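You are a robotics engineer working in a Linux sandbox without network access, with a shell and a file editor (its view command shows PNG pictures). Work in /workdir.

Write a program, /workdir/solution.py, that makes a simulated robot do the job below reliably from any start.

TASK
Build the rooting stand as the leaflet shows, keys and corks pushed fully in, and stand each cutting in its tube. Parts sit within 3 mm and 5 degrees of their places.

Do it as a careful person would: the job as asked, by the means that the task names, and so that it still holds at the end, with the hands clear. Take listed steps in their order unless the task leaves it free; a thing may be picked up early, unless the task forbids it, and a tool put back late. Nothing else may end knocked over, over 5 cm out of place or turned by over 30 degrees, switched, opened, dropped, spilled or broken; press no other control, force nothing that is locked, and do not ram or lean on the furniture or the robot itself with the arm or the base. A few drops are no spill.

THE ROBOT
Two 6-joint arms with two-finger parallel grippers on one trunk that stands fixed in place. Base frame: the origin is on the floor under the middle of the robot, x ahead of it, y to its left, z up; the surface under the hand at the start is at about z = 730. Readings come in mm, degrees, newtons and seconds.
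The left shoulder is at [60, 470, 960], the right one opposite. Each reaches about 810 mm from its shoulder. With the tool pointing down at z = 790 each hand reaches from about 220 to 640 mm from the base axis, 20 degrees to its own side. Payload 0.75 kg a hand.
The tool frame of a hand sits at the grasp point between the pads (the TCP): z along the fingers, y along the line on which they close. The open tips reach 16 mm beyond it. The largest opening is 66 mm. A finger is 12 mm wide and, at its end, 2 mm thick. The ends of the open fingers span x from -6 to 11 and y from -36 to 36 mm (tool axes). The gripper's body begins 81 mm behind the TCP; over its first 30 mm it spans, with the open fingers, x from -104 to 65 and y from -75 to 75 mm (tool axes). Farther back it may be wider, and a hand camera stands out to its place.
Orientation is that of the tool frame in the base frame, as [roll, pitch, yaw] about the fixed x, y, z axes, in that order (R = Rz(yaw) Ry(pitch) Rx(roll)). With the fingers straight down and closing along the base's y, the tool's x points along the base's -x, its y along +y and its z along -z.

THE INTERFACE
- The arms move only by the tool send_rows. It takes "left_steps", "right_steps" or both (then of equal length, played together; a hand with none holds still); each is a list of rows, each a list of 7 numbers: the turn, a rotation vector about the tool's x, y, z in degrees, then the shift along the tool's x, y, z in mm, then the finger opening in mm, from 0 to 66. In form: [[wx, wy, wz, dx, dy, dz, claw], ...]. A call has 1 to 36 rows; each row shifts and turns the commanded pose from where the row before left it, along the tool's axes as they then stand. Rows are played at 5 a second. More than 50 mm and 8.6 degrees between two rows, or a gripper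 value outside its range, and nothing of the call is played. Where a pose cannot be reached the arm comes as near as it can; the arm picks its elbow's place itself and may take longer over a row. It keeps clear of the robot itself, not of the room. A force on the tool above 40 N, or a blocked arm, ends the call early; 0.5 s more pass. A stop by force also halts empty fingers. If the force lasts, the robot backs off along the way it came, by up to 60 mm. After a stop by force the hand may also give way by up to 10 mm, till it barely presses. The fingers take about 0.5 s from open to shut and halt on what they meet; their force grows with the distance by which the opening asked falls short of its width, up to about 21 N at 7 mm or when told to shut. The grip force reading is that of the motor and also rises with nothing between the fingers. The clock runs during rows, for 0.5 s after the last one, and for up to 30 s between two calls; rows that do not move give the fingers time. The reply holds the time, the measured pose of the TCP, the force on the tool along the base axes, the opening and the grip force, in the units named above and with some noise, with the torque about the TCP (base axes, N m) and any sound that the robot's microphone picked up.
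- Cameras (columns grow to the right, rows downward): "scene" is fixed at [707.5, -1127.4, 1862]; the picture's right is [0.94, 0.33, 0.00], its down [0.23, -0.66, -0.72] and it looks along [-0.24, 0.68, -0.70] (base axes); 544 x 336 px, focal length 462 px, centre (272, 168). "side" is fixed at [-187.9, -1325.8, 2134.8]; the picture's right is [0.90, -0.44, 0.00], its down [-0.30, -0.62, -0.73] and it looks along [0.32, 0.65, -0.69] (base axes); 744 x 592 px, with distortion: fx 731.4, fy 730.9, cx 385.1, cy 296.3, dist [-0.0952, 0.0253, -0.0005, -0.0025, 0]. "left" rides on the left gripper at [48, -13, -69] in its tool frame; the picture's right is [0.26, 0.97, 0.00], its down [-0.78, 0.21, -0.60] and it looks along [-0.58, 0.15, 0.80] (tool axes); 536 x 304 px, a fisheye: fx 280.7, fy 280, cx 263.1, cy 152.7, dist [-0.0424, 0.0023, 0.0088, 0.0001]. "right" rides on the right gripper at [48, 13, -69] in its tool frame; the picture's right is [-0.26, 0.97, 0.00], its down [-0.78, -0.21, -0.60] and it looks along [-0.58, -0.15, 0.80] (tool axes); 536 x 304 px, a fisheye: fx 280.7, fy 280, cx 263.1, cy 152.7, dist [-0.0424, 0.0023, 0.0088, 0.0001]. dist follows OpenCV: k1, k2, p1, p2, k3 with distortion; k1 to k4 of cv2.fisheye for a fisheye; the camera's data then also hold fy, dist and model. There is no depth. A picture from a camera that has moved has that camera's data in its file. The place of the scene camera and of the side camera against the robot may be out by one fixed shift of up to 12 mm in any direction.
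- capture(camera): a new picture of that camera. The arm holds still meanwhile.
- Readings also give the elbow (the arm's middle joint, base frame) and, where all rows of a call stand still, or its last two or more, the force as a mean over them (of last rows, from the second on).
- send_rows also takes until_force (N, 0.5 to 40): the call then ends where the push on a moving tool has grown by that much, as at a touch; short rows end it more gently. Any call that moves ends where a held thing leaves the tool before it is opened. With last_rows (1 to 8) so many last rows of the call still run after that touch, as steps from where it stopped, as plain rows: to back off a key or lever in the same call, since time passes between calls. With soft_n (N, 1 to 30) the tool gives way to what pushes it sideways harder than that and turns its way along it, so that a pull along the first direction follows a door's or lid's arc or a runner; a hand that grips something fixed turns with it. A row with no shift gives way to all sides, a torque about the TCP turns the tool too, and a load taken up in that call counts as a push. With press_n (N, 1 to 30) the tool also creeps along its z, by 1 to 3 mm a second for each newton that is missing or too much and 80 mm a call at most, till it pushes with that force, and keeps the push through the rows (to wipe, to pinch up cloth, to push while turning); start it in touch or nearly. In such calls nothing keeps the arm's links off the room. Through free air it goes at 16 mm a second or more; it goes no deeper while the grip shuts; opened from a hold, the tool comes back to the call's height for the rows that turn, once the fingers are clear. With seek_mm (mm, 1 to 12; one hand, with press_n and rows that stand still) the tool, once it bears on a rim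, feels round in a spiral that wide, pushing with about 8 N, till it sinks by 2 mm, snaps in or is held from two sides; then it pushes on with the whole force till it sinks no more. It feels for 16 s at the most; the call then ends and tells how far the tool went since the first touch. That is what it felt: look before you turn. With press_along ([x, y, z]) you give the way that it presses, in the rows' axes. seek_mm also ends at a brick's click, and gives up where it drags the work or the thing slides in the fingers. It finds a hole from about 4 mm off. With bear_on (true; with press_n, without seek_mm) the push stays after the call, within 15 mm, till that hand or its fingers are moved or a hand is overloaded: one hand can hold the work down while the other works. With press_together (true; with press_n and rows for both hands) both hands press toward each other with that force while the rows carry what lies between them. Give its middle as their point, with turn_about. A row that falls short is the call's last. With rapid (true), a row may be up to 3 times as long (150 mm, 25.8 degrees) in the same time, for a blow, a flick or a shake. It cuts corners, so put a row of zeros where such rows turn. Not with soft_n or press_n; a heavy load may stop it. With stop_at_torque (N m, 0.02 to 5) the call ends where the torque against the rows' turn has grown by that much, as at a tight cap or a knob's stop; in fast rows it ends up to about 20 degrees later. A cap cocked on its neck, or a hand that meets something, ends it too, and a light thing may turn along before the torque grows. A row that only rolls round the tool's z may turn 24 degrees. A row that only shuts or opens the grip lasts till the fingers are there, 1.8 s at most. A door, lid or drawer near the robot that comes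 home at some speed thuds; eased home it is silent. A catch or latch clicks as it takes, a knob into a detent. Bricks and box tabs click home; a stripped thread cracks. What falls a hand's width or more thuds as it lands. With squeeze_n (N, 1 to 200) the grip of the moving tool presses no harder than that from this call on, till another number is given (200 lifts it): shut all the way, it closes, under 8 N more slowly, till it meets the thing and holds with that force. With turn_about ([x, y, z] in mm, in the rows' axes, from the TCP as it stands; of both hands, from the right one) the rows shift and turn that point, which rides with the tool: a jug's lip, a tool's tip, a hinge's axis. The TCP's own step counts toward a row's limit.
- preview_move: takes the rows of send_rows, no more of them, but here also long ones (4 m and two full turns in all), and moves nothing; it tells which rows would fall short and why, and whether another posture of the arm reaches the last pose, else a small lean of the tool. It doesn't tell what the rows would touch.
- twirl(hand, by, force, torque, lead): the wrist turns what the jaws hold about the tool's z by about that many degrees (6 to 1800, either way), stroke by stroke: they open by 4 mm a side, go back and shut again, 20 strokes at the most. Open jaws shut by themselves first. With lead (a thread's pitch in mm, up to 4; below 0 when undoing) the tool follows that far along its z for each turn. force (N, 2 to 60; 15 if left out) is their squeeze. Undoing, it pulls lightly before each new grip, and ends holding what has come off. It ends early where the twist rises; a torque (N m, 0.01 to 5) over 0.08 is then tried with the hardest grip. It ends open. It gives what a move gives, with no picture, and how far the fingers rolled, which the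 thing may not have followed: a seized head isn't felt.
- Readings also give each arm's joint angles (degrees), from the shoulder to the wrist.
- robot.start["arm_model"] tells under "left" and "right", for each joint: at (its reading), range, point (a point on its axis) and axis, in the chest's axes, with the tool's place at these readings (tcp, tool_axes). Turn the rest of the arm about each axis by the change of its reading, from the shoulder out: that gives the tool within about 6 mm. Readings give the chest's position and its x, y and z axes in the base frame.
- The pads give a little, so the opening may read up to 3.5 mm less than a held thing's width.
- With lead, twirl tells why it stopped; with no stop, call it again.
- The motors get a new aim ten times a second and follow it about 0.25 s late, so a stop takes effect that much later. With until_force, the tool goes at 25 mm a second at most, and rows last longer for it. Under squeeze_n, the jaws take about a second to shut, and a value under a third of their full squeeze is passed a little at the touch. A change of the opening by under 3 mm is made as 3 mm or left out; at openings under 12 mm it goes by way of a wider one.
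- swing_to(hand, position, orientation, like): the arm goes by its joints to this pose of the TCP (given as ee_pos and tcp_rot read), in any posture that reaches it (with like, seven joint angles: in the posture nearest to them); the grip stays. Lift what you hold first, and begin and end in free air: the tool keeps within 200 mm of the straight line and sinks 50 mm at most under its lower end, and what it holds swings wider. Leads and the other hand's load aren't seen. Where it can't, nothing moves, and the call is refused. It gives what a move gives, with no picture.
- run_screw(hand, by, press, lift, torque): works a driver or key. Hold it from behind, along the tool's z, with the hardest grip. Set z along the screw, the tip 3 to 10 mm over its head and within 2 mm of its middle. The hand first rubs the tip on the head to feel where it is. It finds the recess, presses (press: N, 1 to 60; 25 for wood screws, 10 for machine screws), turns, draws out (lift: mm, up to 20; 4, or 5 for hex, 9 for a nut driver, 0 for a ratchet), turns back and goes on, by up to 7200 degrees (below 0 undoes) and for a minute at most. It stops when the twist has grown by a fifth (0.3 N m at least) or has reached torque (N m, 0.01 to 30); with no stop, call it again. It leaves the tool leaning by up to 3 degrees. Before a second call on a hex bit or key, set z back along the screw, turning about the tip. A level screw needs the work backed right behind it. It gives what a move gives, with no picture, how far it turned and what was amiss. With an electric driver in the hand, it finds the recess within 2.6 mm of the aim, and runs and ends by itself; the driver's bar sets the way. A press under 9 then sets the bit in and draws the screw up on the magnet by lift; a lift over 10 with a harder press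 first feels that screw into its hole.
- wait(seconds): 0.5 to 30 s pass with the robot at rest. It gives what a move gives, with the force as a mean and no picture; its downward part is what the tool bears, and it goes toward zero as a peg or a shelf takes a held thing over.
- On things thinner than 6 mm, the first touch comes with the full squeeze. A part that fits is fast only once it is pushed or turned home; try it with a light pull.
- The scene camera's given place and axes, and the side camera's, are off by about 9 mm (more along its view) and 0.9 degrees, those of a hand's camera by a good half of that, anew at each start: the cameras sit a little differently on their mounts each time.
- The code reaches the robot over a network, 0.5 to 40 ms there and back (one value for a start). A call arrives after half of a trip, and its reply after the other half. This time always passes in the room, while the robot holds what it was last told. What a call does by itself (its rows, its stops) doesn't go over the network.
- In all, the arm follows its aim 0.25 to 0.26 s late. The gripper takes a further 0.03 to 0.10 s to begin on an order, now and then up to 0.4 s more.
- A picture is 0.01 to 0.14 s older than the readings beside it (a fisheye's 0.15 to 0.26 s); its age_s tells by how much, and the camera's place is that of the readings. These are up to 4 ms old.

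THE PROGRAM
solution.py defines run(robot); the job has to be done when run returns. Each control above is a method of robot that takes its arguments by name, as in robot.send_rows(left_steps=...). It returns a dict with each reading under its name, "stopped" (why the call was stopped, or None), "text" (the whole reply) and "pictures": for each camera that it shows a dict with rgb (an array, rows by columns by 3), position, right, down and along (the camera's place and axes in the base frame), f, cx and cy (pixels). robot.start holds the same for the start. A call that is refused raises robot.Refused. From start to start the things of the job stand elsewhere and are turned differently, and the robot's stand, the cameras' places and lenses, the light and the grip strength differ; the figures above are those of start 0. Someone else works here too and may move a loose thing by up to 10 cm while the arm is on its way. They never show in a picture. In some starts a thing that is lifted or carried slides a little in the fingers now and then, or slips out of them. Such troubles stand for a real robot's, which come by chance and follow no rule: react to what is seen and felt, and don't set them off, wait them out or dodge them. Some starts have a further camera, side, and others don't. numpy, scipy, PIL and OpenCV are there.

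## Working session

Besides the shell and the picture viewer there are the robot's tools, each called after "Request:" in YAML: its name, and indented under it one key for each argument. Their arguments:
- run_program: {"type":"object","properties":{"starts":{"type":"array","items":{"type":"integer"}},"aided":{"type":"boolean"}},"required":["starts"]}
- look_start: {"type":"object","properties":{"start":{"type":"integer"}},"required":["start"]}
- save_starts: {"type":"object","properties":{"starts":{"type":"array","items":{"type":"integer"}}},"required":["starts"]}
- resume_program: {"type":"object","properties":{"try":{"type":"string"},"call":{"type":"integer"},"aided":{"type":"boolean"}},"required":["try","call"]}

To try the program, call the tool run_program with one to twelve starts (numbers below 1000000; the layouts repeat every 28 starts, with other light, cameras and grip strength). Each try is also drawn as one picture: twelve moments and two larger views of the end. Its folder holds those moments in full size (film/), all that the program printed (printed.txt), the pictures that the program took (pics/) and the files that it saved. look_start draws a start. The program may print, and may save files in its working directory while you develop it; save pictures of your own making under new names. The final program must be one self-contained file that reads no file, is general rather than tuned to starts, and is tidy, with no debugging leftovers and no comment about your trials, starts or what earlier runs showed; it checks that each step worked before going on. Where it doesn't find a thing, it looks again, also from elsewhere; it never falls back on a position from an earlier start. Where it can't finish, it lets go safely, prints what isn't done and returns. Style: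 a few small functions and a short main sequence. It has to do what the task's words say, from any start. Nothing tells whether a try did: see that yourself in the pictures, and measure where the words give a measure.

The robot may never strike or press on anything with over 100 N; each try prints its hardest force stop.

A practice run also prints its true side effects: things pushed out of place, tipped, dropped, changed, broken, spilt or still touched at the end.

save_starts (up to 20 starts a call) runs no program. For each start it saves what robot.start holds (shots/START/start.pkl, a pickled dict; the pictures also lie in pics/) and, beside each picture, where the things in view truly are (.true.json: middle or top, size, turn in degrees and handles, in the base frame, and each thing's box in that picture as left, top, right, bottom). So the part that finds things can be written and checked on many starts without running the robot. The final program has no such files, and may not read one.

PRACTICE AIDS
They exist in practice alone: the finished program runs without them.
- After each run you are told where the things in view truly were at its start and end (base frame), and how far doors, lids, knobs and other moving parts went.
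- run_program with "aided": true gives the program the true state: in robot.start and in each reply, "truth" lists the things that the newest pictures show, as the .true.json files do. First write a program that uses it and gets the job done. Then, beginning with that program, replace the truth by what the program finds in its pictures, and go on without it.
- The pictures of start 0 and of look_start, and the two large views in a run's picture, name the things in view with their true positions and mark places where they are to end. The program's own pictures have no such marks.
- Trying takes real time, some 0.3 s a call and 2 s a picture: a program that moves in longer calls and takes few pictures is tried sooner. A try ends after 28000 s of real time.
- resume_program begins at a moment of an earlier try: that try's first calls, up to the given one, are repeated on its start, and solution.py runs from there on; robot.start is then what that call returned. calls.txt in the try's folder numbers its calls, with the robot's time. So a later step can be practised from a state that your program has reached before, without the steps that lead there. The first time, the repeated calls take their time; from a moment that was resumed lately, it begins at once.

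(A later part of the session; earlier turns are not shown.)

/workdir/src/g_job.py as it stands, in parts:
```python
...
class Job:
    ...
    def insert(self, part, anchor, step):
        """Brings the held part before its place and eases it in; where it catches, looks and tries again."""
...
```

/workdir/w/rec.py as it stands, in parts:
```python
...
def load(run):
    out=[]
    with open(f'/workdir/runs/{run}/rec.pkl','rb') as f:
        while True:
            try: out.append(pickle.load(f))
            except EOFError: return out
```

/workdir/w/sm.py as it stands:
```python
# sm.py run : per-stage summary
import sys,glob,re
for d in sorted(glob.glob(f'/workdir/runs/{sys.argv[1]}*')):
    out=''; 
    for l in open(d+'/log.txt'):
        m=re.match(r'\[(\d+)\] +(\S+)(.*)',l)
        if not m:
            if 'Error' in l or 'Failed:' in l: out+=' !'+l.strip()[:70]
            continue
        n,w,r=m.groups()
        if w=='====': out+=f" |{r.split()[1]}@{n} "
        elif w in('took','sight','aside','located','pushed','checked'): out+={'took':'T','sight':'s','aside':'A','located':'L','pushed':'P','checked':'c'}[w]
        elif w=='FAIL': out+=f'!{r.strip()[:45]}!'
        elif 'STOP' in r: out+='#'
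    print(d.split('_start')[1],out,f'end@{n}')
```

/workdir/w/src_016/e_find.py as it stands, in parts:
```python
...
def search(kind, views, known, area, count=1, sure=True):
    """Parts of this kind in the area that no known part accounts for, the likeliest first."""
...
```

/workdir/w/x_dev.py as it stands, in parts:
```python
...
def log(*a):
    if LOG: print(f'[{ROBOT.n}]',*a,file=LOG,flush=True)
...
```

Request:
run_program:
  starts: [32,34,41,46,40,38,50,51,36,30]
  aided: true

```text
start 32: the program ran to its end; ended at 2438 s after 1367 calls; force stops 0; side effects: none; picture: runs/017_start32/film.png
truly, at the start (base frame, mm): stand base middle [485.0, 81.0, 740.0], turned -169.0 degrees; stand upright middle [518.0, 252.0, 794.0], turned -90.0 degrees; tenon key middle [486.0, 210.0, 737.0], turned -176.0 degrees; stand upright middle [606.0, 252.0, 794.0], turned -90.0 degrees; tenon key middle [295.0, 228.0, 737.0], turned -121.0 degrees; wide rail middle [520.0, 404.0, 743.0], turned 0.0 degrees; narrow rail middle [520.0, 324.0, 743.0], turned 0.0 degrees; rooting tube middle [441.0, -156.0, 788.0], turned 113.0 degrees; green cutting middle [491.0, -229.0, 830.0], turned -32.0 degrees; rooting tube middle [594.0, -169.0, 788.0], turned 111.0 degrees; purple cutting middle [592.0, -228.0, 832.0], turned -32.0 degrees; rooting tube middle [414.0, 3.0, 756.0], turned -176.0 degrees; red cutting middle [391.0, -224.0, 829.0], turned -32.0 degrees; cork collar middle [315.0, -140.0, 740.0], turned 61.0 degrees; cork collar middle [676.0, -132.0, 742.0], turned 101.0 degrees; cork collar middle [609.0, -100.0, 748.0], turned -143.0 degrees
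truly, at the end (base frame, mm): stand base middle [379.0, 39.0, 740.0], turned -152.0 degrees; stand upright middle [463.0, 84.0, 787.0], turned 28.0 degrees; tenon key middle [464.0, 84.0, 827.0], turned -152.0 degrees; stand upright middle [295.0, -5.0, 787.0], turned 28.0 degrees; tenon key middle [294.0, -7.0, 827.0], turned 28.0 degrees; wide rail middle [379.0, 39.0, 777.0], turned -152.0 degrees; narrow rail middle [379.0, 39.0, 811.0], turned 28.0 degrees; rooting tube middle [379.0, 39.0, 786.0], turned -137.0 degrees; green cutting middle [423.0, 66.0, 827.0], turned -149.0 degrees; rooting tube middle [333.0, 14.0, 786.0], turned -175.0 degrees; purple cutting middle [379.0, 39.0, 829.0], turned -90.0 degrees; rooting tube middle [424.0, 65.0, 786.0], turned -167.0 degrees; red cutting middle [333.0, 15.0, 826.0], turned 96.0 degrees; cork collar middle [424.0, 65.0, 837.0], turned -48.0 degrees; cork collar middle [333.0, 14.0, 837.0], turned 174.0 degrees; cork collar middle [379.0, 39.0, 837.0], turned -57.0 degrees
Trouble: the upright has been moved.
Trouble: the cork isn't to be seen.
Trouble: the cork can't be reached.
Trouble: the cork can't be reached.
Trouble: the green cutting has been moved.

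start 34: the program ran to its end; ended at 812 s after 435 calls; force stops 4, the hardest at 50 N; side effects: rooting key0 on the floor; picture: runs/017_start34/film.png
truly, at the start (base frame, mm): stand base middle [526.0, 135.0, 740.0], turned -96.0 degrees; stand upright middle [468.0, 302.0, 794.0], turned -90.0 degrees; tenon key middle [311.0, 405.0, 749.0], turned 14.0 degrees; stand upright middle [556.0, 302.0, 794.0], turned -90.0 degrees; tenon key middle [246.0, 300.0, 737.0], turned 130.0 degrees; wide rail middle [470.0, 454.0, 743.0], turned 0.0 degrees; narrow rail middle [470.0, 374.0, 743.0], turned 0.0 degrees; rooting tube middle [448.0, -91.0, 788.0], turned -31.0 degrees; green cutting middle [435.0, -174.0, 830.0], turned -31.0 degrees; rooting tube middle [656.0, -65.0, 743.0], turned -96.0 degrees; purple cutting middle [536.0, -171.0, 832.0], turned -31.0 degrees; rooting tube middle [321.0, 69.0, 743.0], turned 1.0 degrees; red cutting middle [336.0, -169.0, 829.0], turned -31.0 degrees; cork collar middle [371.0, -109.0, 748.0], turned -99.0 degrees; cork collar middle [276.0, -132.0, 748.0], turned 146.0 degrees; cork collar middle [530.0, -116.0, 748.0], turned -49.0 degrees
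truly, at the end (base frame, mm): stand base middle [372.0, 122.0, 740.0], turned -152.0 degrees; stand upright middle [456.0, 167.0, 787.0], turned 28.0 degrees; tenon key middle [-488.0, 176.0, 7.0], turned -18.0 degrees; stand upright middle [289.0, 78.0, 787.0], turned -152.0 degrees; tenon key middle [272.0, 68.0, 827.0], turned 29.0 degrees; wide rail middle [373.0, 123.0, 777.0], turned -152.0 degrees; narrow rail middle [373.0, 123.0, 811.0], turned 28.0 degrees; rooting tube middle [448.0, -91.0, 788.0], turned -31.0 degrees; green cutting middle [435.0, -174.0, 830.0], turned -31.0 degrees; rooting tube middle [656.0, -65.0, 743.0], turned -96.0 degrees; purple cutting middle [536.0, -171.0, 832.0], turned -31.0 degrees; rooting tube middle [284.0, 178.0, 743.0], turned 110.0 degrees; red cutting middle [336.0, -169.0, 829.0], turned -31.0 degrees; cork collar middle [371.0, -109.0, 748.0], turned -99.0 degrees; cork collar middle [276.0, -132.0, 748.0], turned 146.0 degrees; cork collar middle [530.0, -116.0, 748.0], turned -49.0 degrees
Trouble: the tube has slipped out of the fingers.
Trouble: the key isn't in its place.
Trouble: the key isn't to be seen.
Trouble: the key isn't in its place.
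Trouble: the arm was stopped on its way.
Trouble: the arm was stopped on its way.
   raise Failed("the arm was stopped on its way")
<run_path>.Failed: the arm was stopped on its way

start 41: the program ran to its end; ended at 1984 s after 1059 calls; force stops 1, the hardest at 40 N; side effects: none; picture: runs/017_start41/film.png
truly, at the start (base frame, mm): stand base middle [502.0, 147.0, 740.0], turned 170.0 degrees; stand upright middle [468.0, 302.0, 794.0], turned -90.0 degrees; tenon key middle [316.0, 428.0, 749.0], turned -175.0 degrees; stand upright middle [556.0, 302.0, 794.0], turned -90.0 degrees; tenon key middle [269.0, 308.0, 748.0], turned -18.0 degrees; wide rail middle [470.0, 454.0, 743.0], turned 0.0 degrees; narrow rail middle [470.0, 374.0, 743.0], turned 0.0 degrees; rooting tube middle [378.0, 56.0, 743.0], turned -2.0 degrees; green cutting middle [454.0, -187.0, 830.0], turned -31.0 degrees; rooting tube middle [298.0, -178.0, 788.0], turned 99.0 degrees; purple cutting middle [555.0, -186.0, 832.0], turned -31.0 degrees; rooting tube middle [661.0, -82.0, 767.0], turned -29.0 degrees; red cutting middle [354.0, -186.0, 829.0], turned -31.0 degrees; cork collar middle [457.0, -124.0, 748.0], turned -83.0 degrees; cork collar middle [556.0, -71.0, 748.0], turned 22.0 degrees; cork collar middle [272.0, -64.0, 742.0], turned -95.0 degrees
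truly, at the end (base frame, mm): stand base middle [305.0, 70.0, 740.0], turned -149.0 degrees; stand upright middle [386.0, 120.0, 787.0], turned -149.0 degrees; tenon key middle [221.0, 18.0, 827.0], turned 31.0 degrees; stand upright middle [224.0, 21.0, 787.0], turned 31.0 degrees; tenon key middle [388.0, 121.0, 827.0], turned -148.0 degrees; wide rail middle [305.0, 70.0, 777.0], turned 31.0 degrees; narrow rail middle [305.0, 70.0, 811.0], turned 32.0 degrees; rooting tube middle [350.0, 97.0, 786.0], turned 140.0 degrees; green cutting middle [454.0, -188.0, 830.0], turned -31.0 degrees; rooting tube middle [306.0, 70.0, 786.0], turned 167.0 degrees; purple cutting middle [555.0, -187.0, 832.0], turned -31.0 degrees; rooting tube middle [259.0, 38.0, 831.0], turned 169.0 degrees; red cutting middle [354.0, -186.0, 829.0], turned -31.0 degrees; cork collar middle [350.0, 97.0, 837.0], turned -10.0 degrees; cork collar middle [306.0, 70.0, 837.0], turned -162.0 degrees; mint tea tin middle [317.0, -739.0, 762.0], turned -96.0 degrees
Trouble: the key isn't in its place.
Trouble: the cork isn't in its place.
Trouble: the cork isn't to be seen.
Trouble: no cork is to be found.
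Trouble: no cork is to be found.
Trouble: no cork is to be found.
 fetch
    raise Failed(f"no {kind.name} is to be found")
<run_path>.Failed: no cork is to be found

start 46: the program ran to its end; ended at 2205 s after 1180 calls; force stops 0; side effects: none; picture: runs/017_start46/film.png
truly, at the start (base frame, mm): stand base middle [444.0, 103.0, 740.0], turned -18.0 degrees; stand upright middle [518.0, 252.0, 794.0], turned -90.0 degrees; tenon key middle [332.0, 359.0, 749.0], turned 114.0 degrees; stand upright middle [606.0, 252.0, 794.0], turned -90.0 degrees; tenon key middle [313.0, 294.0, 746.0], turned -46.0 degrees; wide rail middle [520.0, 404.0, 743.0], turned 0.0 degrees; narrow rail middle [520.0, 324.0, 743.0], turned 0.0 degrees; rooting tube middle [418.0, -173.0, 788.0], turned -105.0 degrees; green cutting middle [487.0, -219.0, 830.0], turned -30.0 degrees; rooting tube middle [596.0, -90.0, 788.0], turned -54.0 degrees; purple cutting middle [588.0, -215.0, 832.0], turned -30.0 degrees; rooting tube middle [702.0, -145.0, 757.0], turned 74.0 degrees; red cutting middle [388.0, -217.0, 829.0], turned -30.0 degrees; cork collar middle [339.0, -108.0, 748.0], turned 77.0 degrees; cork collar middle [540.0, -146.0, 748.0], turned 3.0 degrees; cork collar middle [311.0, -209.0, 740.0], turned -66.0 degrees
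truly, at the end (base frame, mm): stand base middle [389.0, 60.0, 740.0], turned 30.0 degrees; stand upright middle [470.0, 108.0, 787.0], turned 30.0 degrees; tenon key middle [304.0, 11.0, 827.0], turned 31.0 degrees; stand upright middle [307.0, 12.0, 787.0], turned -150.0 degrees; tenon key middle [471.0, 109.0, 827.0], turned -150.0 degrees; wide rail middle [388.0, 61.0, 777.0], turned 30.0 degrees; narrow rail middle [389.0, 61.0, 811.0], turned 30.0 degrees; rooting tube middle [434.0, 88.0, 786.0], turned 43.0 degrees; green cutting middle [434.0, 89.0, 827.0], turned 175.0 degrees; rooting tube middle [388.0, 61.0, 786.0], turned -48.0 degrees; purple cutting middle [389.0, 61.0, 829.0], turned -161.0 degrees; rooting tube middle [343.0, 35.0, 786.0], turned 42.0 degrees; red cutting middle [342.0, 35.0, 826.0], turned -115.0 degrees; cork collar middle [434.0, 88.0, 838.0], turned -55.0 degrees; cork collar middle [343.0, 35.0, 837.0], turned 70.0 degrees; cork collar middle [388.0, 61.0, 837.0], turned 69.0 degrees
Trouble: the tube has slipped out of the fingers.
Trouble: the tube isn't to be seen.

start 40: the program ran to its end; ended at 1973 s after 1056 calls; force stops 1, the hardest at 40 N; side effects: none; picture: runs/017_start40/film.png
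truly, at the start (base frame, mm): stand base middle [441.0, -27.0, 740.0], turned 170.0 degrees; stand upright middle [512.0, 146.0, 794.0], turned -91.0 degrees; tenon key middle [384.0, 93.0, 737.0], turned -176.0 degrees; stand upright middle [600.0, 144.0, 794.0], turned -91.0 degrees; tenon key middle [314.0, 183.0, 748.0], turned 32.0 degrees; wide rail middle [517.0, 298.0, 743.0], turned -1.0 degrees; narrow rail middle [515.0, 218.0, 743.0], turned -1.0 degrees; rooting tube middle [633.0, -190.0, 788.0], turned -83.0 degrees; green cutting middle [504.0, -325.0, 830.0], turned -34.0 degrees; rooting tube middle [596.0, -235.0, 788.0], turned -161.0 degrees; purple cutting middle [605.0, -328.0, 832.0], turned -34.0 degrees; rooting tube middle [424.0, -257.0, 788.0], turned -59.0 degrees; red cutting middle [404.0, -317.0, 829.0], turned -34.0 degrees; cork collar middle [331.0, -267.0, 742.0], turned -121.0 degrees; cork collar middle [322.0, -136.0, 740.0], turned 172.0 degrees; cork collar middle [681.0, -328.0, 742.0], turned 62.0 degrees
truly, at the end (base frame, mm): stand base middle [363.0, -9.0, 740.0], turned -153.0 degrees; stand upright middle [447.0, 35.0, 787.0], turned 27.0 degrees; tenon key middle [448.0, 36.0, 827.0], turned -153.0 degrees; stand upright middle [278.0, -52.0, 787.0], turned -153.0 degrees; tenon key middle [275.0, -53.0, 827.0], turned 26.0 degrees; wide rail middle [363.0, -8.0, 777.0], turned -153.0 degrees; narrow rail middle [363.0, -8.0, 811.0], turned -153.0 degrees; rooting tube middle [317.0, -32.0, 786.0], turned -99.0 degrees; green cutting middle [408.0, 16.0, 827.0], turned -140.0 degrees; rooting tube middle [363.0, -9.0, 786.0], turned -78.0 degrees; purple cutting middle [609.0, -335.0, 832.0], turned -52.0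 degrees; rooting tube middle [409.0, 15.0, 786.0], turned 72.0 degrees; red cutting middle [409.0, -323.0, 829.0], turned -31.0 degrees; cork collar middle [363.0, -9.0, 837.0], turned 154.0 degrees; cork collar middle [409.0, 15.0, 837.0], turned 48.0 degrees; cork collar middle [317.0, -32.0, 837.0], turned 72.0 degrees
Trouble: the arm was stopped on its way.
Trouble: the green cutting has been moved.
Trouble: the green cutting has been moved.
Trouble: the green cutting has been moved.
Trouble: the purple cutting has been moved.
Trouble: the purple cutting has been moved.
Trouble: the purple cutting has been moved.
Trouble: the purple cutting has been moved.
Trouble: the purple cutting has been moved.
Failed(f"the {part.kind.name} has been moved")
<run_path>.Failed: the purple cutting has been moved

start 38: the program ran to its end; ended at 461 s after 247 calls; force stops 0; side effects: none; picture: runs/017_start38/film.png
truly, at the start (base frame, mm): stand base middle [461.0, 38.0, 740.0], turned -149.0 degrees; stand upright middle [518.0, 202.0, 794.0], turned -90.0 degrees; tenon key middle [668.0, 184.0, 741.0], turned -90.0 degrees; stand upright middle [606.0, 202.0, 794.0], turned -90.0 degrees; tenon key middle [357.0, 298.0, 749.0], turned -155.0 degrees; wide rail middle [520.0, 354.0, 743.0], turned 0.0 degrees; narrow rail middle [520.0, 274.0, 743.0], turned 0.0 degrees; rooting tube middle [651.0, -135.0, 788.0], turned 179.0 degrees; green cutting middle [487.0, -269.0, 830.0], turned -30.0 degrees; rooting tube middle [466.0, -212.0, 788.0], turned 39.0 degrees; purple cutting middle [588.0, -265.0, 832.0], turned -30.0 degrees; rooting tube middle [729.0, -280.0, 743.0], turned 87.0 degrees; red cutting middle [387.0, -267.0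, 829.0], turned -30.0 degrees; cork collar middle [614.0, -197.0, 748.0], turned 6.0 degrees; cork collar middle [307.0, -290.0, 742.0], turned -62.0 degrees; cork collar middle [309.0, -164.0, 740.0], turned -116.0 degrees
truly, at the end (base frame, mm): stand base middle [388.0, 20.0, 740.0], turned -149.0 degrees; stand upright middle [469.0, 69.0, 787.0], turned 31.0 degrees; tenon key middle [668.0, 184.0, 741.0], turned -90.0 degrees; stand upright middle [306.0, -29.0, 787.0], turned -149.0 degrees; tenon key middle [357.0, 298.0, 749.0], turned -155.0 degrees; wide rail middle [387.0, 20.0, 777.0], turned -149.0 degrees; narrow rail middle [520.0, 274.0, 743.0], turned 0.0 degrees; rooting tube middle [651.0, -135.0, 788.0], turned 179.0 degrees; green cutting middle [487.0, -269.0, 830.0], turned -30.0 degrees; rooting tube middle [466.0, -212.0, 788.0], turned 39.0 degrees; purple cutting middle [588.0, -265.0, 832.0], turned -30.0 degrees; rooting tube middle [729.0, -280.0, 743.0], turned 87.0 degrees; red cutting middle [387.0, -267.0, 829.0], turned -30.0 degrees; cork collar middle [614.0, -197.0, 748.0], turned 6.0 degrees; cork collar middle [307.0, -290.0, 742.0], turned -62.0 degrees; cork collar middle [309.0, -164.0, 740.0], turned -116.0 degrees
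Trouble: the wide rail has slipped out of the fingers.
Trouble: the arm was stopped on its way.
Trouble: the arm was stopped on its way.
Trouble: the arm was stopped on its way.
Trouble: the arm was stopped on its way.
   raise Failed("the arm was stopped on its way")
<run_path>.Failed: the arm was stopped on its way

start 50: the program ran to its end; ended at 1903 s after 1022 calls; force stops 2, the hardest at 40 N; side effects: none; picture: runs/017_start50/film.png
truly, at the start (base frame, mm): stand base middle [541.0, 137.0, 740.0], turned 96.0 degrees; stand upright middle [468.0, 302.0, 794.0], turned -90.0 degrees; tenon key middle [328.0, 298.0, 749.0], turned 169.0 degrees; stand upright middle [556.0, 302.0, 794.0], turned -90.0 degrees; tenon key middle [256.0, 387.0, 737.0], turned -101.0 degrees; wide rail middle [470.0, 454.0, 743.0], turned 0.0 degrees; narrow rail middle [470.0, 374.0, 743.0], turned 0.0 degrees; rooting tube middle [567.0, -94.0, 788.0], turned 97.0 degrees; green cutting middle [437.0, -169.0, 830.0], turned -30.0 degrees; rooting tube middle [277.0, -176.0, 788.0], turned -148.0 degrees; purple cutting middle [538.0, -165.0, 832.0], turned -30.0 degrees; rooting tube middle [279.0, 18.0, 780.0], turned -87.0 degrees; red cutting middle [337.0, -167.0, 829.0], turned -30.0 degrees; cork collar middle [355.0, -95.0, 748.0], turned -168.0 degrees; cork collar middle [366.0, 18.0, 740.0], turned -95.0 degrees; cork collar middle [515.0, -76.0, 748.0], turned 148.0 degrees
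truly, at the end (base frame, mm): stand base middle [342.0, 110.0, 740.0], turned 31.0 degrees; stand upright middle [261.0, 61.0, 787.0], turned 31.0 degrees; tenon key middle [259.0, 60.0, 827.0], turned 31.0 degrees; stand upright middle [424.0, 158.0, 787.0], turned 31.0 degrees; tenon key middle [426.0, 159.0, 827.0], turned -150.0 degrees; wide rail middle [343.0, 110.0, 777.0], turned -149.0 degrees; narrow rail middle [343.0, 110.0, 811.0], turned 31.0 degrees; rooting tube middle [298.0, 84.0, 786.0], turned 166.0 degrees; green cutting middle [438.0, -168.0, 830.0], turned -29.0 degrees; rooting tube middle [342.0, 111.0, 786.0], turned 172.0 degrees; purple cutting middle [538.0, -161.0, 832.0], turned -29.0 degrees; rooting tube middle [387.0, 137.0, 786.0], turned 46.0 degrees; red cutting middle [338.0, -164.0, 829.0], turned -29.0 degrees; cork collar middle [343.0, 110.0, 837.0], turned -25.0 degrees; cork collar middle [387.0, 137.0, 837.0], turned -151.0 degrees; cork collar middle [621.0, -143.0, 741.0], turned -9.0 degrees
Trouble: the cork isn't between the fingers.
Trouble: the cork isn't to be seen.
Trouble: the cork isn't to be seen.
Trouble: the cork isn't to be seen.
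Trouble: the cork can't be reached.
raise Failed(f"the {part.kind.name} can't be reached")
<run_path>.Failed: the cork can't be reached

start 51: the program ran to its end; ended at 2278 s after 1257 calls; force stops 0; side effects: none; picture: runs/017_start51/film.png
truly, at the start (base frame, mm): stand base middle [426.0, 61.0, 740.0], turned 31.0 degrees; stand upright middle [468.0, 202.0, 794.0], turned -90.0 degrees; tenon key middle [256.0, 197.0, 745.0], turned -163.0 degrees; stand upright middle [556.0, 202.0, 794.0], turned -90.0 degrees; tenon key middle [286.0, 271.0, 749.0], turned 18.0 degrees; wide rail middle [470.0, 354.0, 743.0], turned 0.0 degrees; narrow rail middle [470.0, 274.0, 743.0], turned 0.0 degrees; rooting tube middle [377.0, -40.0, 756.0], turned 175.0 degrees; green cutting middle [475.0, -255.0, 830.0], turned -19.0 degrees; rooting tube middle [270.0, -57.0, 743.0], turned 12.0 degrees; purple cutting middle [574.0, -235.0, 832.0], turned -19.0 degrees; rooting tube middle [544.0, -102.0, 788.0], turned -52.0 degrees; red cutting middle [377.0, -273.0, 829.0], turned -19.0 degrees; cork collar middle [308.0, -254.0, 748.0], turned 109.0 degrees; cork collar middle [599.0, -155.0, 748.0], turned 35.0 degrees; cork collar middle [364.0, -181.0, 748.0], turned -18.0 degrees
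truly, at the end (base frame, mm): stand base middle [344.0, 18.0, 740.0], turned 27.0 degrees; stand upright middle [429.0, 60.0, 787.0], turned 27.0 degrees; tenon key middle [430.0, 61.0, 827.0], turned -154.0 degrees; stand upright middle [259.0, -24.0, 787.0], turned -153.0 degrees; tenon key middle [255.0, -27.0, 827.0], turned 25.0 degrees; wide rail middle [344.0, 18.0, 777.0], turned -153.0 degrees; narrow rail middle [344.0, 18.0, 811.0], turned -153.0 degrees; rooting tube middle [298.0, -6.0, 786.0], turned -78.0 degrees; green cutting middle [354.0, -71.0, 738.0], turned 124.0 degrees; rooting tube middle [391.0, 41.0, 786.0], turned -48.0 degrees; purple cutting middle [452.0, -4.0, 739.0], turned -54.0 degrees; rooting tube middle [344.0, 18.0, 786.0], turned 42.0 degrees; red cutting middle [299.0, -6.0, 826.0], turned 88.0 degrees; cork collar middle [391.0, 41.0, 837.0], turned -104.0 degrees; cork collar middle [298.0, -6.0, 837.0], turned 23.0 degrees; cork collar middle [344.0, 18.0, 837.0], turned 151.0 degrees
Trouble: the arm was stopped on its way.
Trouble: the arm was stopped on its way.
Trouble: the arm was stopped on its way.

start 36: the program ran to its end; ended at 2154 s after 1149 calls; force stops 0; side effects: none; picture: runs/017_start36/film.png
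truly, at the start (base frame, mm): stand base middle [506.0, 22.0, 740.0], turned 169.0 degrees; stand upright middle [518.0, 152.0, 794.0], turned -90.0 degrees; tenon key middle [297.0, 114.0, 737.0], turned -93.0 degrees; stand upright middle [606.0, 152.0, 794.0], turned -90.0 degrees; tenon key middle [451.0, 136.0, 749.0], turned -43.0 degrees; wide rail middle [520.0, 304.0, 743.0], turned 0.0 degrees; narrow rail middle [520.0, 224.0, 743.0], turned 0.0 degrees; rooting tube middle [572.0, -218.0, 788.0], turned -162.0 degrees; green cutting middle [487.0, -319.0, 830.0], turned -30.0 degrees; rooting tube middle [575.0, -261.0, 788.0], turned 8.0 degrees; purple cutting middle [588.0, -315.0, 832.0], turned -30.0 degrees; rooting tube middle [700.0, -217.0, 767.0], turned 159.0 degrees; red cutting middle [387.0, -317.0, 829.0], turned -30.0 degrees; cork collar middle [310.0, -352.0, 740.0], turned 119.0 degrees; cork collar middle [344.0, -137.0, 742.0], turned -24.0 degrees; cork collar middle [469.0, -228.0, 748.0], turned -81.0 degrees
truly, at the end (base frame, mm): stand base middle [398.0, 17.0, 740.0], turned -148.0 degrees; stand upright middle [478.0, 67.0, 787.0], turned 31.0 degrees; tenon key middle [479.0, 68.0, 827.0], turned -149.0 degrees; stand upright middle [317.0, -33.0, 787.0], turned -149.0 degrees; tenon key middle [299.0, -47.0, 827.0], turned 42.0 degrees; wide rail middle [398.0, 17.0, 778.0], turned -148.0 degrees; narrow rail middle [397.0, 17.0, 811.0], turned 32.0 degrees; rooting tube middle [442.0, 45.0, 786.0], turned -43.0 degrees; green cutting middle [418.0, -44.0, 734.0], turned 115.0 degrees; rooting tube middle [398.0, 17.0, 786.0], turned 167.0 degrees; purple cutting middle [513.0, 8.0, 740.0], turned 120.0 degrees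; rooting tube middle [352.0, -10.0, 786.0], turned -73.0 degrees; red cutting middle [396.0, -116.0, 755.0], turned 179.0 degrees; cork collar middle [352.0, -10.0, 837.0], turned 78.0 degrees; cork collar middle [442.0, 45.0, 837.0], turned -18.0 degrees; cork collar middle [398.0, 17.0, 838.0], turned 87.0 degrees
Trouble: the arm was stopped on its way.
Trouble: the arm was stopped on its way.
Trouble: the arm was stopped on its way.
Trouble: there is no room for the hand.
Trouble: there is no room for the hand.
Trouble: there is no room for the hand.

start 30: the program ran to its end; ended at 2438 s after 1255 calls; force stops 0; side effects: none; picture: runs/017_start30/film.png
truly, at the start (base frame, mm): stand base middle [540.0, 48.0, 740.0], turned 167.0 degrees; stand upright middle [468.0, 252.0, 794.0], turned -90.0 degrees; tenon key middle [264.0, 235.0, 746.0], turned 167.0 degrees; stand upright middle [556.0, 252.0, 794.0], turned -90.0 degrees; tenon key middle [326.0, 315.0, 749.0], turned -98.0 degrees; wide rail middle [470.0, 404.0, 743.0], turned 0.0 degrees; narrow rail middle [470.0, 324.0, 743.0], turned 0.0 degrees; rooting tube middle [547.0, -140.0, 788.0], turned -42.0 degrees; green cutting middle [435.0, -222.0, 830.0], turned -32.0 degrees; rooting tube middle [664.0, -220.0, 743.0], turned -90.0 degrees; purple cutting middle [536.0, -221.0, 832.0], turned -32.0 degrees; rooting tube middle [280.0, -64.0, 788.0], turned -155.0 degrees; red cutting middle [335.0, -216.0, 829.0], turned -32.0 degrees; cork collar middle [254.0, -229.0, 742.0], turned -101.0 degrees; cork collar middle [345.0, -35.0, 742.0], turned -63.0 degrees; cork collar middle [298.0, -148.0, 748.0], turned -114.0 degrees
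truly, at the end (base frame, mm): stand base middle [296.0, -2.0, 740.0], turned -161.0 degrees; stand upright middle [385.0, 30.0, 787.0], turned 19.0 degrees; tenon key middle [392.0, 32.0, 827.0], turned -160.0 degrees; stand upright middle [206.0, -34.0, 787.0], turned -160.0 degrees; tenon key middle [204.0, -35.0, 827.0], turned 19.0 degrees; wide rail middle [295.0, -2.0, 777.0], turned -161.0 degrees; narrow rail middle [295.0, -2.0, 811.0], turned 20.0 degrees; green cutting middle [436.0, -224.0, 830.0], turned -31.0 degrees; rooting tube middle [247.0, -18.0, 786.0], turned -116.0 degrees; purple cutting middle [536.0, -221.0, 831.0], turned -31.0 degrees; rooting tube middle [345.0, 15.0, 786.0], turned -86.0 degrees; red cutting middle [336.0, -219.0, 829.0], turned -31.0 degrees; cork collar middle [246.0, -102.0, 745.0], turned -45.0 degrees; cork collar middle [296.0, -1.0, 837.0], turned -65.0 degrees; cork collar middle [345.0, 15.0, 837.0], turned 97.0 degrees; dish caddy middle [317.0, 550.0, 740.0], turned -90.0 degrees
Trouble: the tube won't go in.
Trouble: the key isn't in its place.
Trouble: the key isn't to be seen.
Trouble: the key isn't to be seen.
Trouble: the key isn't to be seen.
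Trouble: the key isn't to be seen.
e
    raise Failed(f"the {kind.name} isn't to be seen")
<run_path>.Failed: the key isn't to be seen
```

```bash
cd /workdir; python3 w/sm.py 017 | sed 's/the //g;s/@[0-9]* / /g' | cut -c1-620
```

```text
30  |0  |1 LTL |2 LTssc |3 LTssc |4 LTssc |5 LTssc |6 LTsscc |7 LTssccc |8 LTssc |9 LTssc |10 LTssALTssssssss!tube won't go in!ssLTssALTssc |11 LTsscPc |12 LTssALTsscPc |13 LTssALTsscPc |14 c#c |15 !key isn't in its place!!key isn't to be seen!!key isn't to be seen!!key isn't to be seen!!key isn't to be seen! !<run_path>.Failed: key isn't to be seen end@1255
32  |0  |1 LTssssssALTL |2 LTssc |3 L!upright has been moved!LTssc |4 LTssc |5 LTssc |6 LTssALTssALTsscc |7 LTssALTsscc |8 LTssc |9 LTssc |10 LTssc |11 LTsscPc |12 LTsscPc |13 !cork isn't to be seen!L!cork can't be reached!L!cork can't be reached!LTssALTsscPc |14 cc |15 cc |16 L!green cutting has been moved!LTssc |17 LTssc |18 LTssc |19 cc |20 cc end@1367
34  |0  |1 LT!tube has slipped out of fingers!LTL |2 LTssc |3 LTssc |4 LTssc |5 LTssc |6 LTss!key isn't in its place!!key isn't to be seen!L####TssALTss!key isn't in its place!!arm was stopped on its way!!arm was stopped on its way! !<run_path>.Failed: arm was stopped on its way!arm was stopped on its way! end@435
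36  |0  |1 LTssALTL |2 LTssssc |3 LTssc |4 LTssc |5 LTssssc |6 LTsscc |7 LTssALTssccc |8 LTssc |9 LTssc |10 LTssALTssc |11 LTsscPc |12 LTsscPc |13 L!arm was stopped on its way!L!arm was stopped on its way!L!arm was stopped on its way!LTssscPc |14 cc |15 cc |16 LTssc |17 LTssc |18 LTssc |19 c |20 c!there is no room for hand!c!there is no room for hand!c!there is no room for hand!cc end@1149
38  |0  |1 LTL |2 LTsssssc |3 LTssc |4 LTs#!wide rail has slipped out of fingers!!arm was stopped on its way!!arm was stopped on its way!!arm was stopped on its way!!arm was stopped on its way! !<run_path>.Failed: arm was stopped on its way end@247
40  |0  |1 LTL |2 LTssc |3 LTssc |4 LTssc |5 LTssc |6 LTssccc |7 LTssALTsscc |8 LTssc |9 LTssc |10 LTssc |11 LTsscPc |12 LTsscPc |13 LT!arm was stopped on its way!s####sLTssALTsscPc |14 cc |15 cc |16 L!green cutting has been moved!L!green cutting has been moved!L!green cutting has been moved!LTssc |17 L!purple cutting has been moved!L!purple cutting has been moved!L!purple cutting has been moved!L!purple cutting has been moved!L!purple cutting has been moved! !<run_path>.Failed: purple cutting has been moved end@1056
41  |0  |1 LTssALTL |2 LTssc |3 LTssc |4 LTssc |5 LTssc |6 LTsscc |7 LTss!key isn't in its place!LTssALTssALTsscc |8 LTssc |9 LTssc |10 LTssALTssc |11 LTsscPc |12 LTsscPc |13 LTs#s!cork isn't in its place!!cork isn't to be seen!!no cork is to be found!!no cork is to be found!!no cork is to be found! !<run_path>.Failed: no cork is to be found end@1059
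46  |0  |1 LTL |2 LTssc |3 LTssc |4 LTssc |5 LTssc |6 LTsscc |7 LTsscc |8 LTssc |9 LTssc |10 LTssALTssALT#!tube has slipped out of fingers!!tube isn't to be seen!LTssc |11 LTsscPcPcPc |12 LTsscPc |13 LTsscPc |14 cc |15 cc |16 LTssc |17 LTssc |18 LTssc |19 cc |20 cc end@1180
50  |0  |1 LTssALTssALTL |2 LTssc |3 LTssc |4 LTsssc |5 LTssc |6 LTsscc |7 LTssALTssALTssccc |8 LTssc |9 LTssc |10 LTssc |11 LTsscPc |12 LTsscPc |13 L#!cork isn't between fingers!!cork isn't to be seen!!cork isn't to be seen!!cork isn't to be seen!L!cork can't be reached! !<run_path>.Failed: cork can't be reached end@1022
51  |0  |1 LTssALTssALTL |2 LTssc |3 LTssssc |4 LTssc |5 LTssc |6 LTsscc |7 LTsscc |8 LTssc |9 LTssssc |10 LTssALTssc |11 LTsscPc |12 LTsscPc |13 LTsscPc |14 cc |15 ccc |16 LTssc |17 LTssc |18 L!arm was stopped on its way!L!arm was stopped on its way!L!arm was stopped on its way!LTssc |19 cc |20 ccc end@1257
```

```bash
cd /workdir; cat > w/stops.py <<'EOF'
import sys,glob; sys.path.insert(0,'/workdir/w'); import rec,re
for d in sorted(glob.glob(f'/workdir/runs/{sys.argv[1]}*')):
    L=rec.load(d.split('/')[-1]); last=''
    for i,(n,kw,r) in enumerate(L):
        t=r.get('text','')
        if r.get('stopped') or 'out of reach' in t or 'sound' in t.lower():
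            m=' '.join(l for l in t.split('\n') if re.search('reach|ound|topped|left the',l))[:int(sys.argv[2])]
            key=re.sub(r'[\d.]+','',m)
            print(d.split('start')[1],i,'"' if key==last else m,end=' ' if key==last else '\n'); last=key
EOF
python3 w/stops.py 017 200 | cut -c1-260
```

```text
30 1001 stopped in row 3 (left hand): the arm was blocked (hand on something outside); the commanded pose is now the measured one
34 68 stopped in row 12 (left hand): the held thing left the tool; the commanded pose is now the measured one
34 344 stopped in row 3 (left hand): the force on the tool passed its limit at 47 N (the readings are from after the stop); the commanded pose is now the measured one
34 345 " 34 346 " 34 347 " 34 433 right hand out of reach, approached as far as the arm can: row 14 (row 14: the arm would meet the robot's body; short by 32.0 mm and 7.0 degrees) stopped in row 15 (right hand): the arm was blocked; t
34 434 right hand out of reach, approached as far as the arm can: row 1 (row 1: joint 3, 5 at its end (1 is at the shoulder); short by 29.0 mm and 5.0 degrees)
34 435 " 36 811 right hand out of reach, approached as far as the arm can: row 5 (row 5: the arm would meet the robot's body; short by 4.0 mm and 0.0 degrees)
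36 820 " 36 829 " 38 230 stopped in row 2 (left hand): the held thing left the tool; the commanded pose is now the measured one
38 242 right hand out of reach, approached as far as the arm can: row 9 (row 9: the arm would meet the robot's body; short by 12.0 mm and 4.0 degrees)
38 243 " 38 244 " 38 245 " 40 720 stopped in row 3 (left hand): the force on the tool passed its limit at 40 N (the readings are from after the stop); the commanded pose is now the measured one
40 734 right hand out of reach, approached as far as the arm can: row 1 (row 1: joint 2 at its end (1 is at the shoulder); short by 4.0 mm and 1.0 degrees)
40 735 " 40 736 " 40 737 " 40 738 " 40 739 " 40 740 " 40 743 " 41 867 stopped in row 6 (right hand): the force on the tool passed its limit at 40 N (the readings are from after the stop); the commanded pose is now the measured one
46 552 stopped in row 5 (left hand): the held thing left the tool; the commanded pose is now the measured one
50 802 stopped in row 3 (right hand): the force on the tool passed its limit at 40 N (the readings are from after the stop); the commanded pose is now the measured one
50 805 " 51 1076 right hand out of reach, approached as far as the arm can: row 32 (row 32: the arm would meet the robot's body; short by 4.0 mm and 5.0 degrees)
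51 1097 " 51 1118 " 
```

```bash
cd /workdir; cat > w/rng.sh <<'EOF'
#!/bin/bash
# rng.sh run from to [grep -v pattern]: compact log between call numbers
f=$(ls -d /workdir/runs/$1 | sort | head -1)/log.txt
awk -F'[][]' -v a=$2 -v b=$3 '$2+0>=a && $2+0<=b' $f | grep -Ev "${4:-NEVER}" | sed 's/  */ /g;s/\[ /[/g;s/ \]/]/g;s/\b0\.\([0-9]\)/.\1/g;s/\. / /g;s/\.\]/]/g;s/^\[\([0-9]*\)\]/\1/' | cut -c1-${W:-190}
EOF
chmod +x w/rng.sh; w/rng.sh 017_start38 218 247; echo; w/rng.sh 017_start34 56 72 line; echo;  w/rng.sh 017_start46 540 590 "line.*F.*\] *$"; for s in 36 51; do grep -B2 -m1 "arm was stopped" runs/017_start$s/log.txt | cut -c1-150; done
```

```text
218 grip 0 53.1 
218 took wide rail m0.83 comfort .52 w54 lean 0 left (525,357,8)t0h0
219 line [.6 0 -1.3 0 -.3 -.1] F [.5 -.3 -6.9] 
220 go left [-54 47 54 -0 79 95] err [-.8 -1 -1.4] 
220 grip 66 65.9 
221 go right [33 7 112 54 47 -61] err [3.6 -1.3 -6.6] 
223 go right [26 37 64 46 80 -156] err [2.7 -3.1 -0] 
225 sight [-.2 .9 111.9] z[.5 -.2] h179.7 m0.77 hand [5.5 1 20.2] base (390,22,-0)t0h31 .77 TRUE rail[0 -1 116]t1 
226 line [-.5 .1 .2 .1 .3 -.4] F [2.9 -3.6 1.7] 
227 line [-.9 1.2 -2.8 .1 .2 .1] F [11.9 -14.7 -2.4] 
228 line [.2 -.1 .2 -.2 -.1 .1] F [-5.5 6.3 -2.9] 
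229 line [.1 -.3 1.5 -.1 .1 .1] F [.8 -1.1 2.8] 
230 line [0 -.1 1 -.2 0 0] F [2.2 -2.6 -.3] STOP stopped in row 2 (left hand): the held thing left the tool; the commanded pose is now the measured one
231 line [.1 1.2 -3.2 .3 -0 0] F [-.5 -1.2 3.8] 
232 line [-1 1.7 -4.6 .6 .5 0] F [-2.7 3.3 2.1] 
233 line [-.9 1.1 -3.3 .5 .3 -.2] F [.4 -2.1 3.1] 
234 line [-.9 .9 -2.7 .4 .4 -.1] F [1.1 -1.6 2.7] 
235 line [-.4 .7 -3.5 .4 .4 -.1] F [.9 -2.4 2.7] 
236 line [-.7 .9 -3.2 .4 .4 -.1] F [.6 -1.4 3.3] 
237 line [-.7 .8 -2.7 .4 .4 -.1] F [.5 -1.2 3.4] 
238 line [.4 0 1.7 .1 .1 .1] F [1.3 -1.5 2.2] 
238 FAIL the wide rail has slipped out of the fingers
239 go left [20 -15 100 -0 85 -0] err [-.3 -2.8 -.2] 
239 grip 66 65.9 
240 go right [83 33 76 16 73 -161] err [-.8 2.6 4.4] 
242 FAIL the arm was stopped on its way
242 grip 66 65.9 right hand out of reach, approached as far as the arm can: row 9 (row 9: the arm would meet the robot's body; short by 12.0 mm and 4.0 degrees)
243 FAIL the arm was stopped on its way
243 grip 66 65.9 right hand out of reach, approached as far as the arm can: row 1 (row 1: the arm would meet the robot's body; short by 11.0 mm and 4.0 degrees)
244 FAIL the arm was stopped on its way
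244 grip 66 65.9 right hand out of reach, approached as far as the arm can: row 1 (row 1: the arm would meet the robot's body; short by 15.0 mm and 4.0 degrees)
245 FAIL the arm was stopped on its way
245 Traceback (most recent call last):
247 go right [-20 -15 100 0 85 0] err [-9.1 -2 -1.5] 
247 end TRUE ight[-95 -0 57]t0 ight[96 -0 57]t0 rail[1 -1 47]t0 

56 go left [-45 57 46 -21 99 -105] err [2.4 2.2 .8] 
57 search tube ['(318,21,14)t91h-0 .76+.47']
57 located tube (318,21,14)t91h-0 TRUE d[-4 2 1]t90
57 plan .4369 ('left', '(231,174,13)t90h25')
58 grip 45.6 46.0 
59 go left [-52 36 92 -8 56 41] err [-.2 2.9 -.3] 
66 grip 0 24.2 
66 took tube m0.77 comfort .44 w25.6 lean 8 left (318,19,15)t90h-175
68 FAIL the tube has slipped out of the fingers
69 grip 66 66.0 
70 go left [-37 16 108 16 27 94] err [1.3 .1 1.2] 
72 go left [-61 41 75 49 68 135] err [-1.3 .2 -4.8] 

541 go left [9 16 120 -37 55 -116] err [-1.4 -.4 1.4] 
543 go left [-16 -1 138 -4 28 -20] err [-.5 -.2 .4] 
544 search tube ['(372,418,24)t94h-162 .69+.41']
544 located tube (372,419,23)t91h-155 TRUE d[2 0 1]t90
545 grip 45.6 46.1 
546 go left [-32 49 77 18 91 26] err [-2.4 0 -3.2] 
551 grip 0 23.8 
551 took tube m0.74 comfort .22 w25.6 lean 41 left (372,419,21)t91h7
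552 line [0 -.3 -7.7 .1 -0 -0] F [-.8 .3 .4] STOP stopped in row 5 (left hand): the held thing left the tool; the commanded pose is now the measured one
552 FAIL the tube has slipped out of the fingers
553 go left [20 -15 100 -0 85 -0] err [.4 -2.4 .9] 
553 grip 66 66.1 
554 go right [86 7 120 16 45 -30] err [-1 -.1 -4.3] 
556 go right [108 29 85 -12 76 74] err [.4 -.7 -1] 
558 go right [87 38 69 10 84 160] err [2.2 -.5 -.2] 
559 search tube []
559 grip 66 66.1 
560 go right [113 33 59 -14 93 143] err [-1.7 -1.1 1] 
562 go right [71 35 61 28 95 130] err [4.3 -3.3 -3.8] 
564 go right [95 -24 137 14 39 64] err [-1.7 1.1 2.7] 
565 search tube []
565 grip 66 66.1 
566 go right [101 4 123 -4 38 44] err [.7 1.9 -2.4] 
568 go right [101 40 65 -3 89 109] err [.2 -.1 1.2] 
570 go right [72 48 63 33 100 46] err [2.8 -1.4 -2] 
571 search tube []
571 FAIL the tube isn't to be seen
572 go right [-20 -15 100 0 85 0] err [-2.5 1 1.4] 
573 grip 66 66.1 
574 go left [-18 7 96 -19 49 150] err [1.2 1.1 -5.1] 
576 go left [-21 26 72 13 80 133] err [1.1 1.1 -2.9] 
578 go left [-27 35 42 -4 90 138] err [2.1 -.8 -.4] 
580 go left [-54 8 91 26 51 151] err [-.6 1.6 -2.5] 
582 go left [-49 11 83 30 65 60] err [-.7 1.3 -4.5] 
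584 go left [-27 11 77 -12 79 -18] err [-.9 1 3.1] 
586 go left [-10 -18 115 -11 92 -19] err [-1.4 -.6 2] 
588 go left [-63 43 42 -3 112 -30] err [-1.7 -1.2 -.6] 
590 go left [-41 6 90 3 67 -56] err [.9 2.1 1.1] 
[809]   grip 48.6 48.8 
[810]   go left [ 20. -15. 100.  -0.  85.  -0.] err [ 3.7  2.7 11.9] 
[811] FAIL the arm was stopped on its way
[1074]   grip 25.6 25.5 
[1075]   go left [ 20. -15. 100.  -0.  85.  -0.] err [-4.7  5.4 19.2] 
[1076] FAIL the arm was stopped on its way
```

```bash
cd /workdir; for s in 32 46 51 36; do echo == $s; sed -n '/stage 16/,/stage 19/p' runs/017_start$s/log.txt | grep -E "located|took|sight|checked|FAIL" | sed 's/  */ /g;s/\[ /[/g;s/ \]/]/g;s/\b0\.\([0-9]\)/.\1/g;s/\. / /g;s/\.\]/]/g;s/ cutting//;s/base ([^ ]* //' | cut -c1-170; done
```

```text
== 32
[1130] located green (502,-228,11)t2h-22 TRUE d[6 0 60]t2
[1135] FAIL the green has been moved
[1142] located green (499,-230,11)t4h144 TRUE d[8 3 60]t4
[1151] took green m0.61 comfort .10 w5.6 lean 54 right (496,-235,12)t6h145
[1160] sight [56.7 2.6 133.9] z[-2.5 1] h59.9 m0.65 hand [-81.6 1.6 63.8] .74 TRUE ting[-52 -2 222]t3 
[1171] sight [55.6 2.9 90.1] z[-.6 -.6] h60.0 m0.66 hand [-84.6 -1.9 69.1] .73 TRUE ting[-50 0 184]t0 
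[1188] checked .6 [51.1 -2.5 9.1] z[-.2 .1] h60.0 m0.54 base .66 TRUE ting[-51 -1 97]t5 
[1196] located purple (600,-233,11)t3h-33 TRUE d[3 1 58]t2
[1205] took purple m0.60 comfort .35 w5.6 lean 48 right (597,-237,11)t4h147
[1213] sight [6.6 -2 133] z[-3.7 1.5] h58.4 m0.69 hand [-69.1 .9 75.4] .74 TRUE ting[-3 1 221]t3 
[1229] sight [-1.1 1.9 96.3] z[.3 -0] h60.2 m0.69 hand [-70.6 1.3 77.9] .68 TRUE ting[-1 -3 187]t1 
[1248] checked -1.3 [-2.4 -3.3 7.3] z[1.6 2.3] h59.9 m0.71 base .68 TRUE ting[-51 -0 97]t5 ting[-0 1 99]t4 
[1269] located red (399,-225,8)t2h142 TRUE d[4 3 58]t2
[1278] took red m0.64 comfort .17 w5.6 lean 41 right (400,-224,9)t2h-38
[1285] sight [-50.6 1.6 129.1] z[-1.1 .8] h60.3 m0.66 hand [-60.6 .2 88.9] .62 TRUE ting[51 -2 220]t1 
[1297] sight [-51.1 2.2 93] z[-.3 -.7] h59.8 m0.69 hand [-65 -.7 92.8] .57 TRUE ting[50 -0 189]t1 
[1313] checked -.8 [-50.4 -1.4 7.8] z[-.2 1.7] h59.9 m0.65 base .72 TRUE ting[-0 1 99]t4 ting[51 0 96]t3 
== 46
[928] located green (493,-218,11)t1h150 TRUE d[3 1 60]t1
[941] took green m0.70 comfort .11 w5.6 lean 61 right (491,-219,13)t1h150
[951] sight [51.5 2.6 134] z[-1.1 -1.2] h60.3 m0.73 hand [-84.6 .2 60.6] .78 TRUE ting[49 3 220]t0 
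[961] sight [55.8 .8 98.3] z[-1.5 .8] h59.8 m0.70 hand [-85.7 -.6 62.8] .76 TRUE ting[53 3 186]t1 
[999] checked 2.9 [50 -1.2 11.4] z[1.1 .6] h60.2 m0.68 base .70 TRUE ting[51 2 97]t5 
[1007] located purple (592,-219,12)t2h152 TRUE d[1 1 59]t2
[1018] took purple m0.66 comfort .33 w5.6 lean 49 right (591,-221,12)t2h152
[1026] sight [-2.9 -2 125.9] z[.3 -.1] h60.2 m0.77 hand [-74.6 .8 75.4] .75 TRUE ting[-1 -2 213]t1 
[1039] sight [2.2 -2.7 98.2] z[-.3 .6] h60.2 m0.71 hand [-74.4 .6 76.4] .73 TRUE ting[3 -2 186]t1 
[1057] checked -1.9 [-4 4.1 6.8] z[2.7 -1.4] h59.9 m0.70 base .72 TRUE ting[51 1 97]t5 ting[0 0 99]t3 
[1065] located red (391,-218,9)t1h-26 TRUE d[3 2 59]t2
[1075] took red m0.67 comfort .23 w5.6 lean 39 right (393,-218,9)t1h-25
[1084] sight [-49.8 .3 133.1] z[-.2 -1] h-120.8 m0.73 hand [-66 1.3 85.9] .73 TRUE ting[-51 -1 223]t1 
[1099] sight [-52 .4 99.5] z[-0 .6] h-120.0 m0.74 hand [-66.2 1.2 86.1] .69 TRUE ting[-53 2 190]t1 
[1125] checked -3.4 [-56.6 3.4 5.3] z[2.7 -1.2] h-119.9 m0.64 base .74 TRUE ting[0 0 99]t3 ting[-53 0 96]t5 
== 51
[976] located green (472,-256,11)t3h160 TRUE d[2 1 60]t2
[987] took green m0.43 comfort .03 w5.6 lean 47 right (470,-256,11)t3h-20
[996] sight [21.9 -7.3 93.4] z[8.3 .4] h-120.6 m0.74 hand [-76.5 .3 75.1] .74 TRUE ting[34 -6 182]t9 
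[1006] sight [45.8 2.9 95.9] z[1.8 -.3] h-120.3 m0.73 hand [-79.3 1.8 73.5] .63 TRUE ting[46 3 188]t2 
[1017] checked 7.4 [43.7 3.6 16] z[1.9 -.6] h-120.2 m0.58 base .69 TRUE 
[1025] located purple (569,-237,13)t2h-21 TRUE d[-1 -3 60]t2
[1036] took purple m0.63 comfort .23 w5.6 lean 39 right (568,-239,14)t2h-21
[1044] sight [-28 -5.8 95.6] z[6.2 .7] h-119.5 m0.74 hand [-60.5 0 89.9] .71 TRUE ting[-16 -5 182]t8 
[1054] sight [-12.9 -.3 96.4] z[2 -.5] h-120.2 m0.69 hand [-63.9 .9 88.4] .61 TRUE ting[-2 0 184]t4 
[1065] checked -15.2 [.1 -2.6 -6.6] z[-1.6 .3] h-120.0 m0.52 base .68 TRUE 
[1073] located red (371,-274,10)t2h-25 TRUE d[-1 0 60]t2
[1076] FAIL the arm was stopped on its way
[1095] located red (372,-275,8)t2h-25 TRUE d[1 -1 58]t2
[1097] FAIL the arm was stopped on its way
[1116] located red (373,-275,10)t2h-22 TRUE d[0 -2 60]t2
[1118] FAIL the arm was stopped on its way
[1125] located red (373,-274,12)t1h-43 TRUE d[-1 -2 62]t2
[1133] took red m0.60 comfort .23 w5.6 lean 40 right (373,-271,14)t2h136
[1140] sight [-47 4.1 139.6] z[-1.6 -2.7] h-120.5 m0.71 hand [-60.5 -1.2 89.5] .68 TRUE ting[-47 3 224]t2 
[1156] sight [-50.7 1.8 97.6] z[.3 .1] h-120.1 m0.72 hand [-62.3 -1.1 91.5] .66 TRUE ting[-50 3 185]t1 
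[1182] checked -1.4 [-52.2 -.2 7.1] z[.7 .2] h-119.9 m0.68 base .70 TRUE ting[-51 1 96]t2 
== 36
[959] located green (499,-317,13)t2h149 TRUE d[8 2 62]t1
[971] took green m0.63 comfort .06 w5.6 lean 61 right (497,-319,13)t2h-31
[980] sight [14.1 .3 83.8] z[7.7 .7] h-122.4 m0.75 hand [-88.6 2.3 58] .78 TRUE ting[-24 -1 172]t8 
[987] sight [36.3 7.8 94.3] z[6.1 -3.9] h-119.9 m0.70 hand [-96.4 1.1 43.9] .77 TRUE ting[-46 -2 187]t7 
[998] checked -2.2 [48.5 .3 6.4] z[1.1 -.2] h-120.0 m0.57 base .74 TRUE 
[1006] located purple (600,-318,9)t3h152 TRUE d[7 1 56]t2
[1018] took purple m0.56 comfort .29 w5.6 lean 47 right (596,-324,9)t4h152
[1026] sight [-33.7 .1 78.9] z[6.6 1.3] h59.3 m0.71 hand [-73.4 .2 79.9] .74 TRUE ting[22 -1 174]t7 
[1034] sight [-8.4 3.3 98.9] z[3.1 -2.1] h60.4 m0.71 hand [-77.4 .6 73.7] .67 TRUE ting[1 0 192]t4 
[1046] checked 1.9 [3.9 4.7 10.6] z[-2.1 -.6] h60.0 m0.62 base .71 TRUE 
[1054] located red (398,-315,10)t1h-21 TRUE d[8 4 60]t2
[1067] took red m0.57 comfort .23 w5.6 lean 40 right (398,-317,11)t2h-20
[1075] sight [-128.2 16.9 91.8] z[25.9 -8.4] h-119.6 m0.61 hand [-87.5 .7 61.2] .70 TRUE ting[89 -3 174]t28 
[1083] sight [-85.6 16.2 99.6] z[17.7 -8.8] h-119.7 m0.71 hand [-98.6 2.7 27.8] .69 TRUE ting[59 -2 186]t20 
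[1094] checked -2.5 [-52.5 0 6] z[-.2 .3] h-119.9 m0.55 base .70 TRUE 
```

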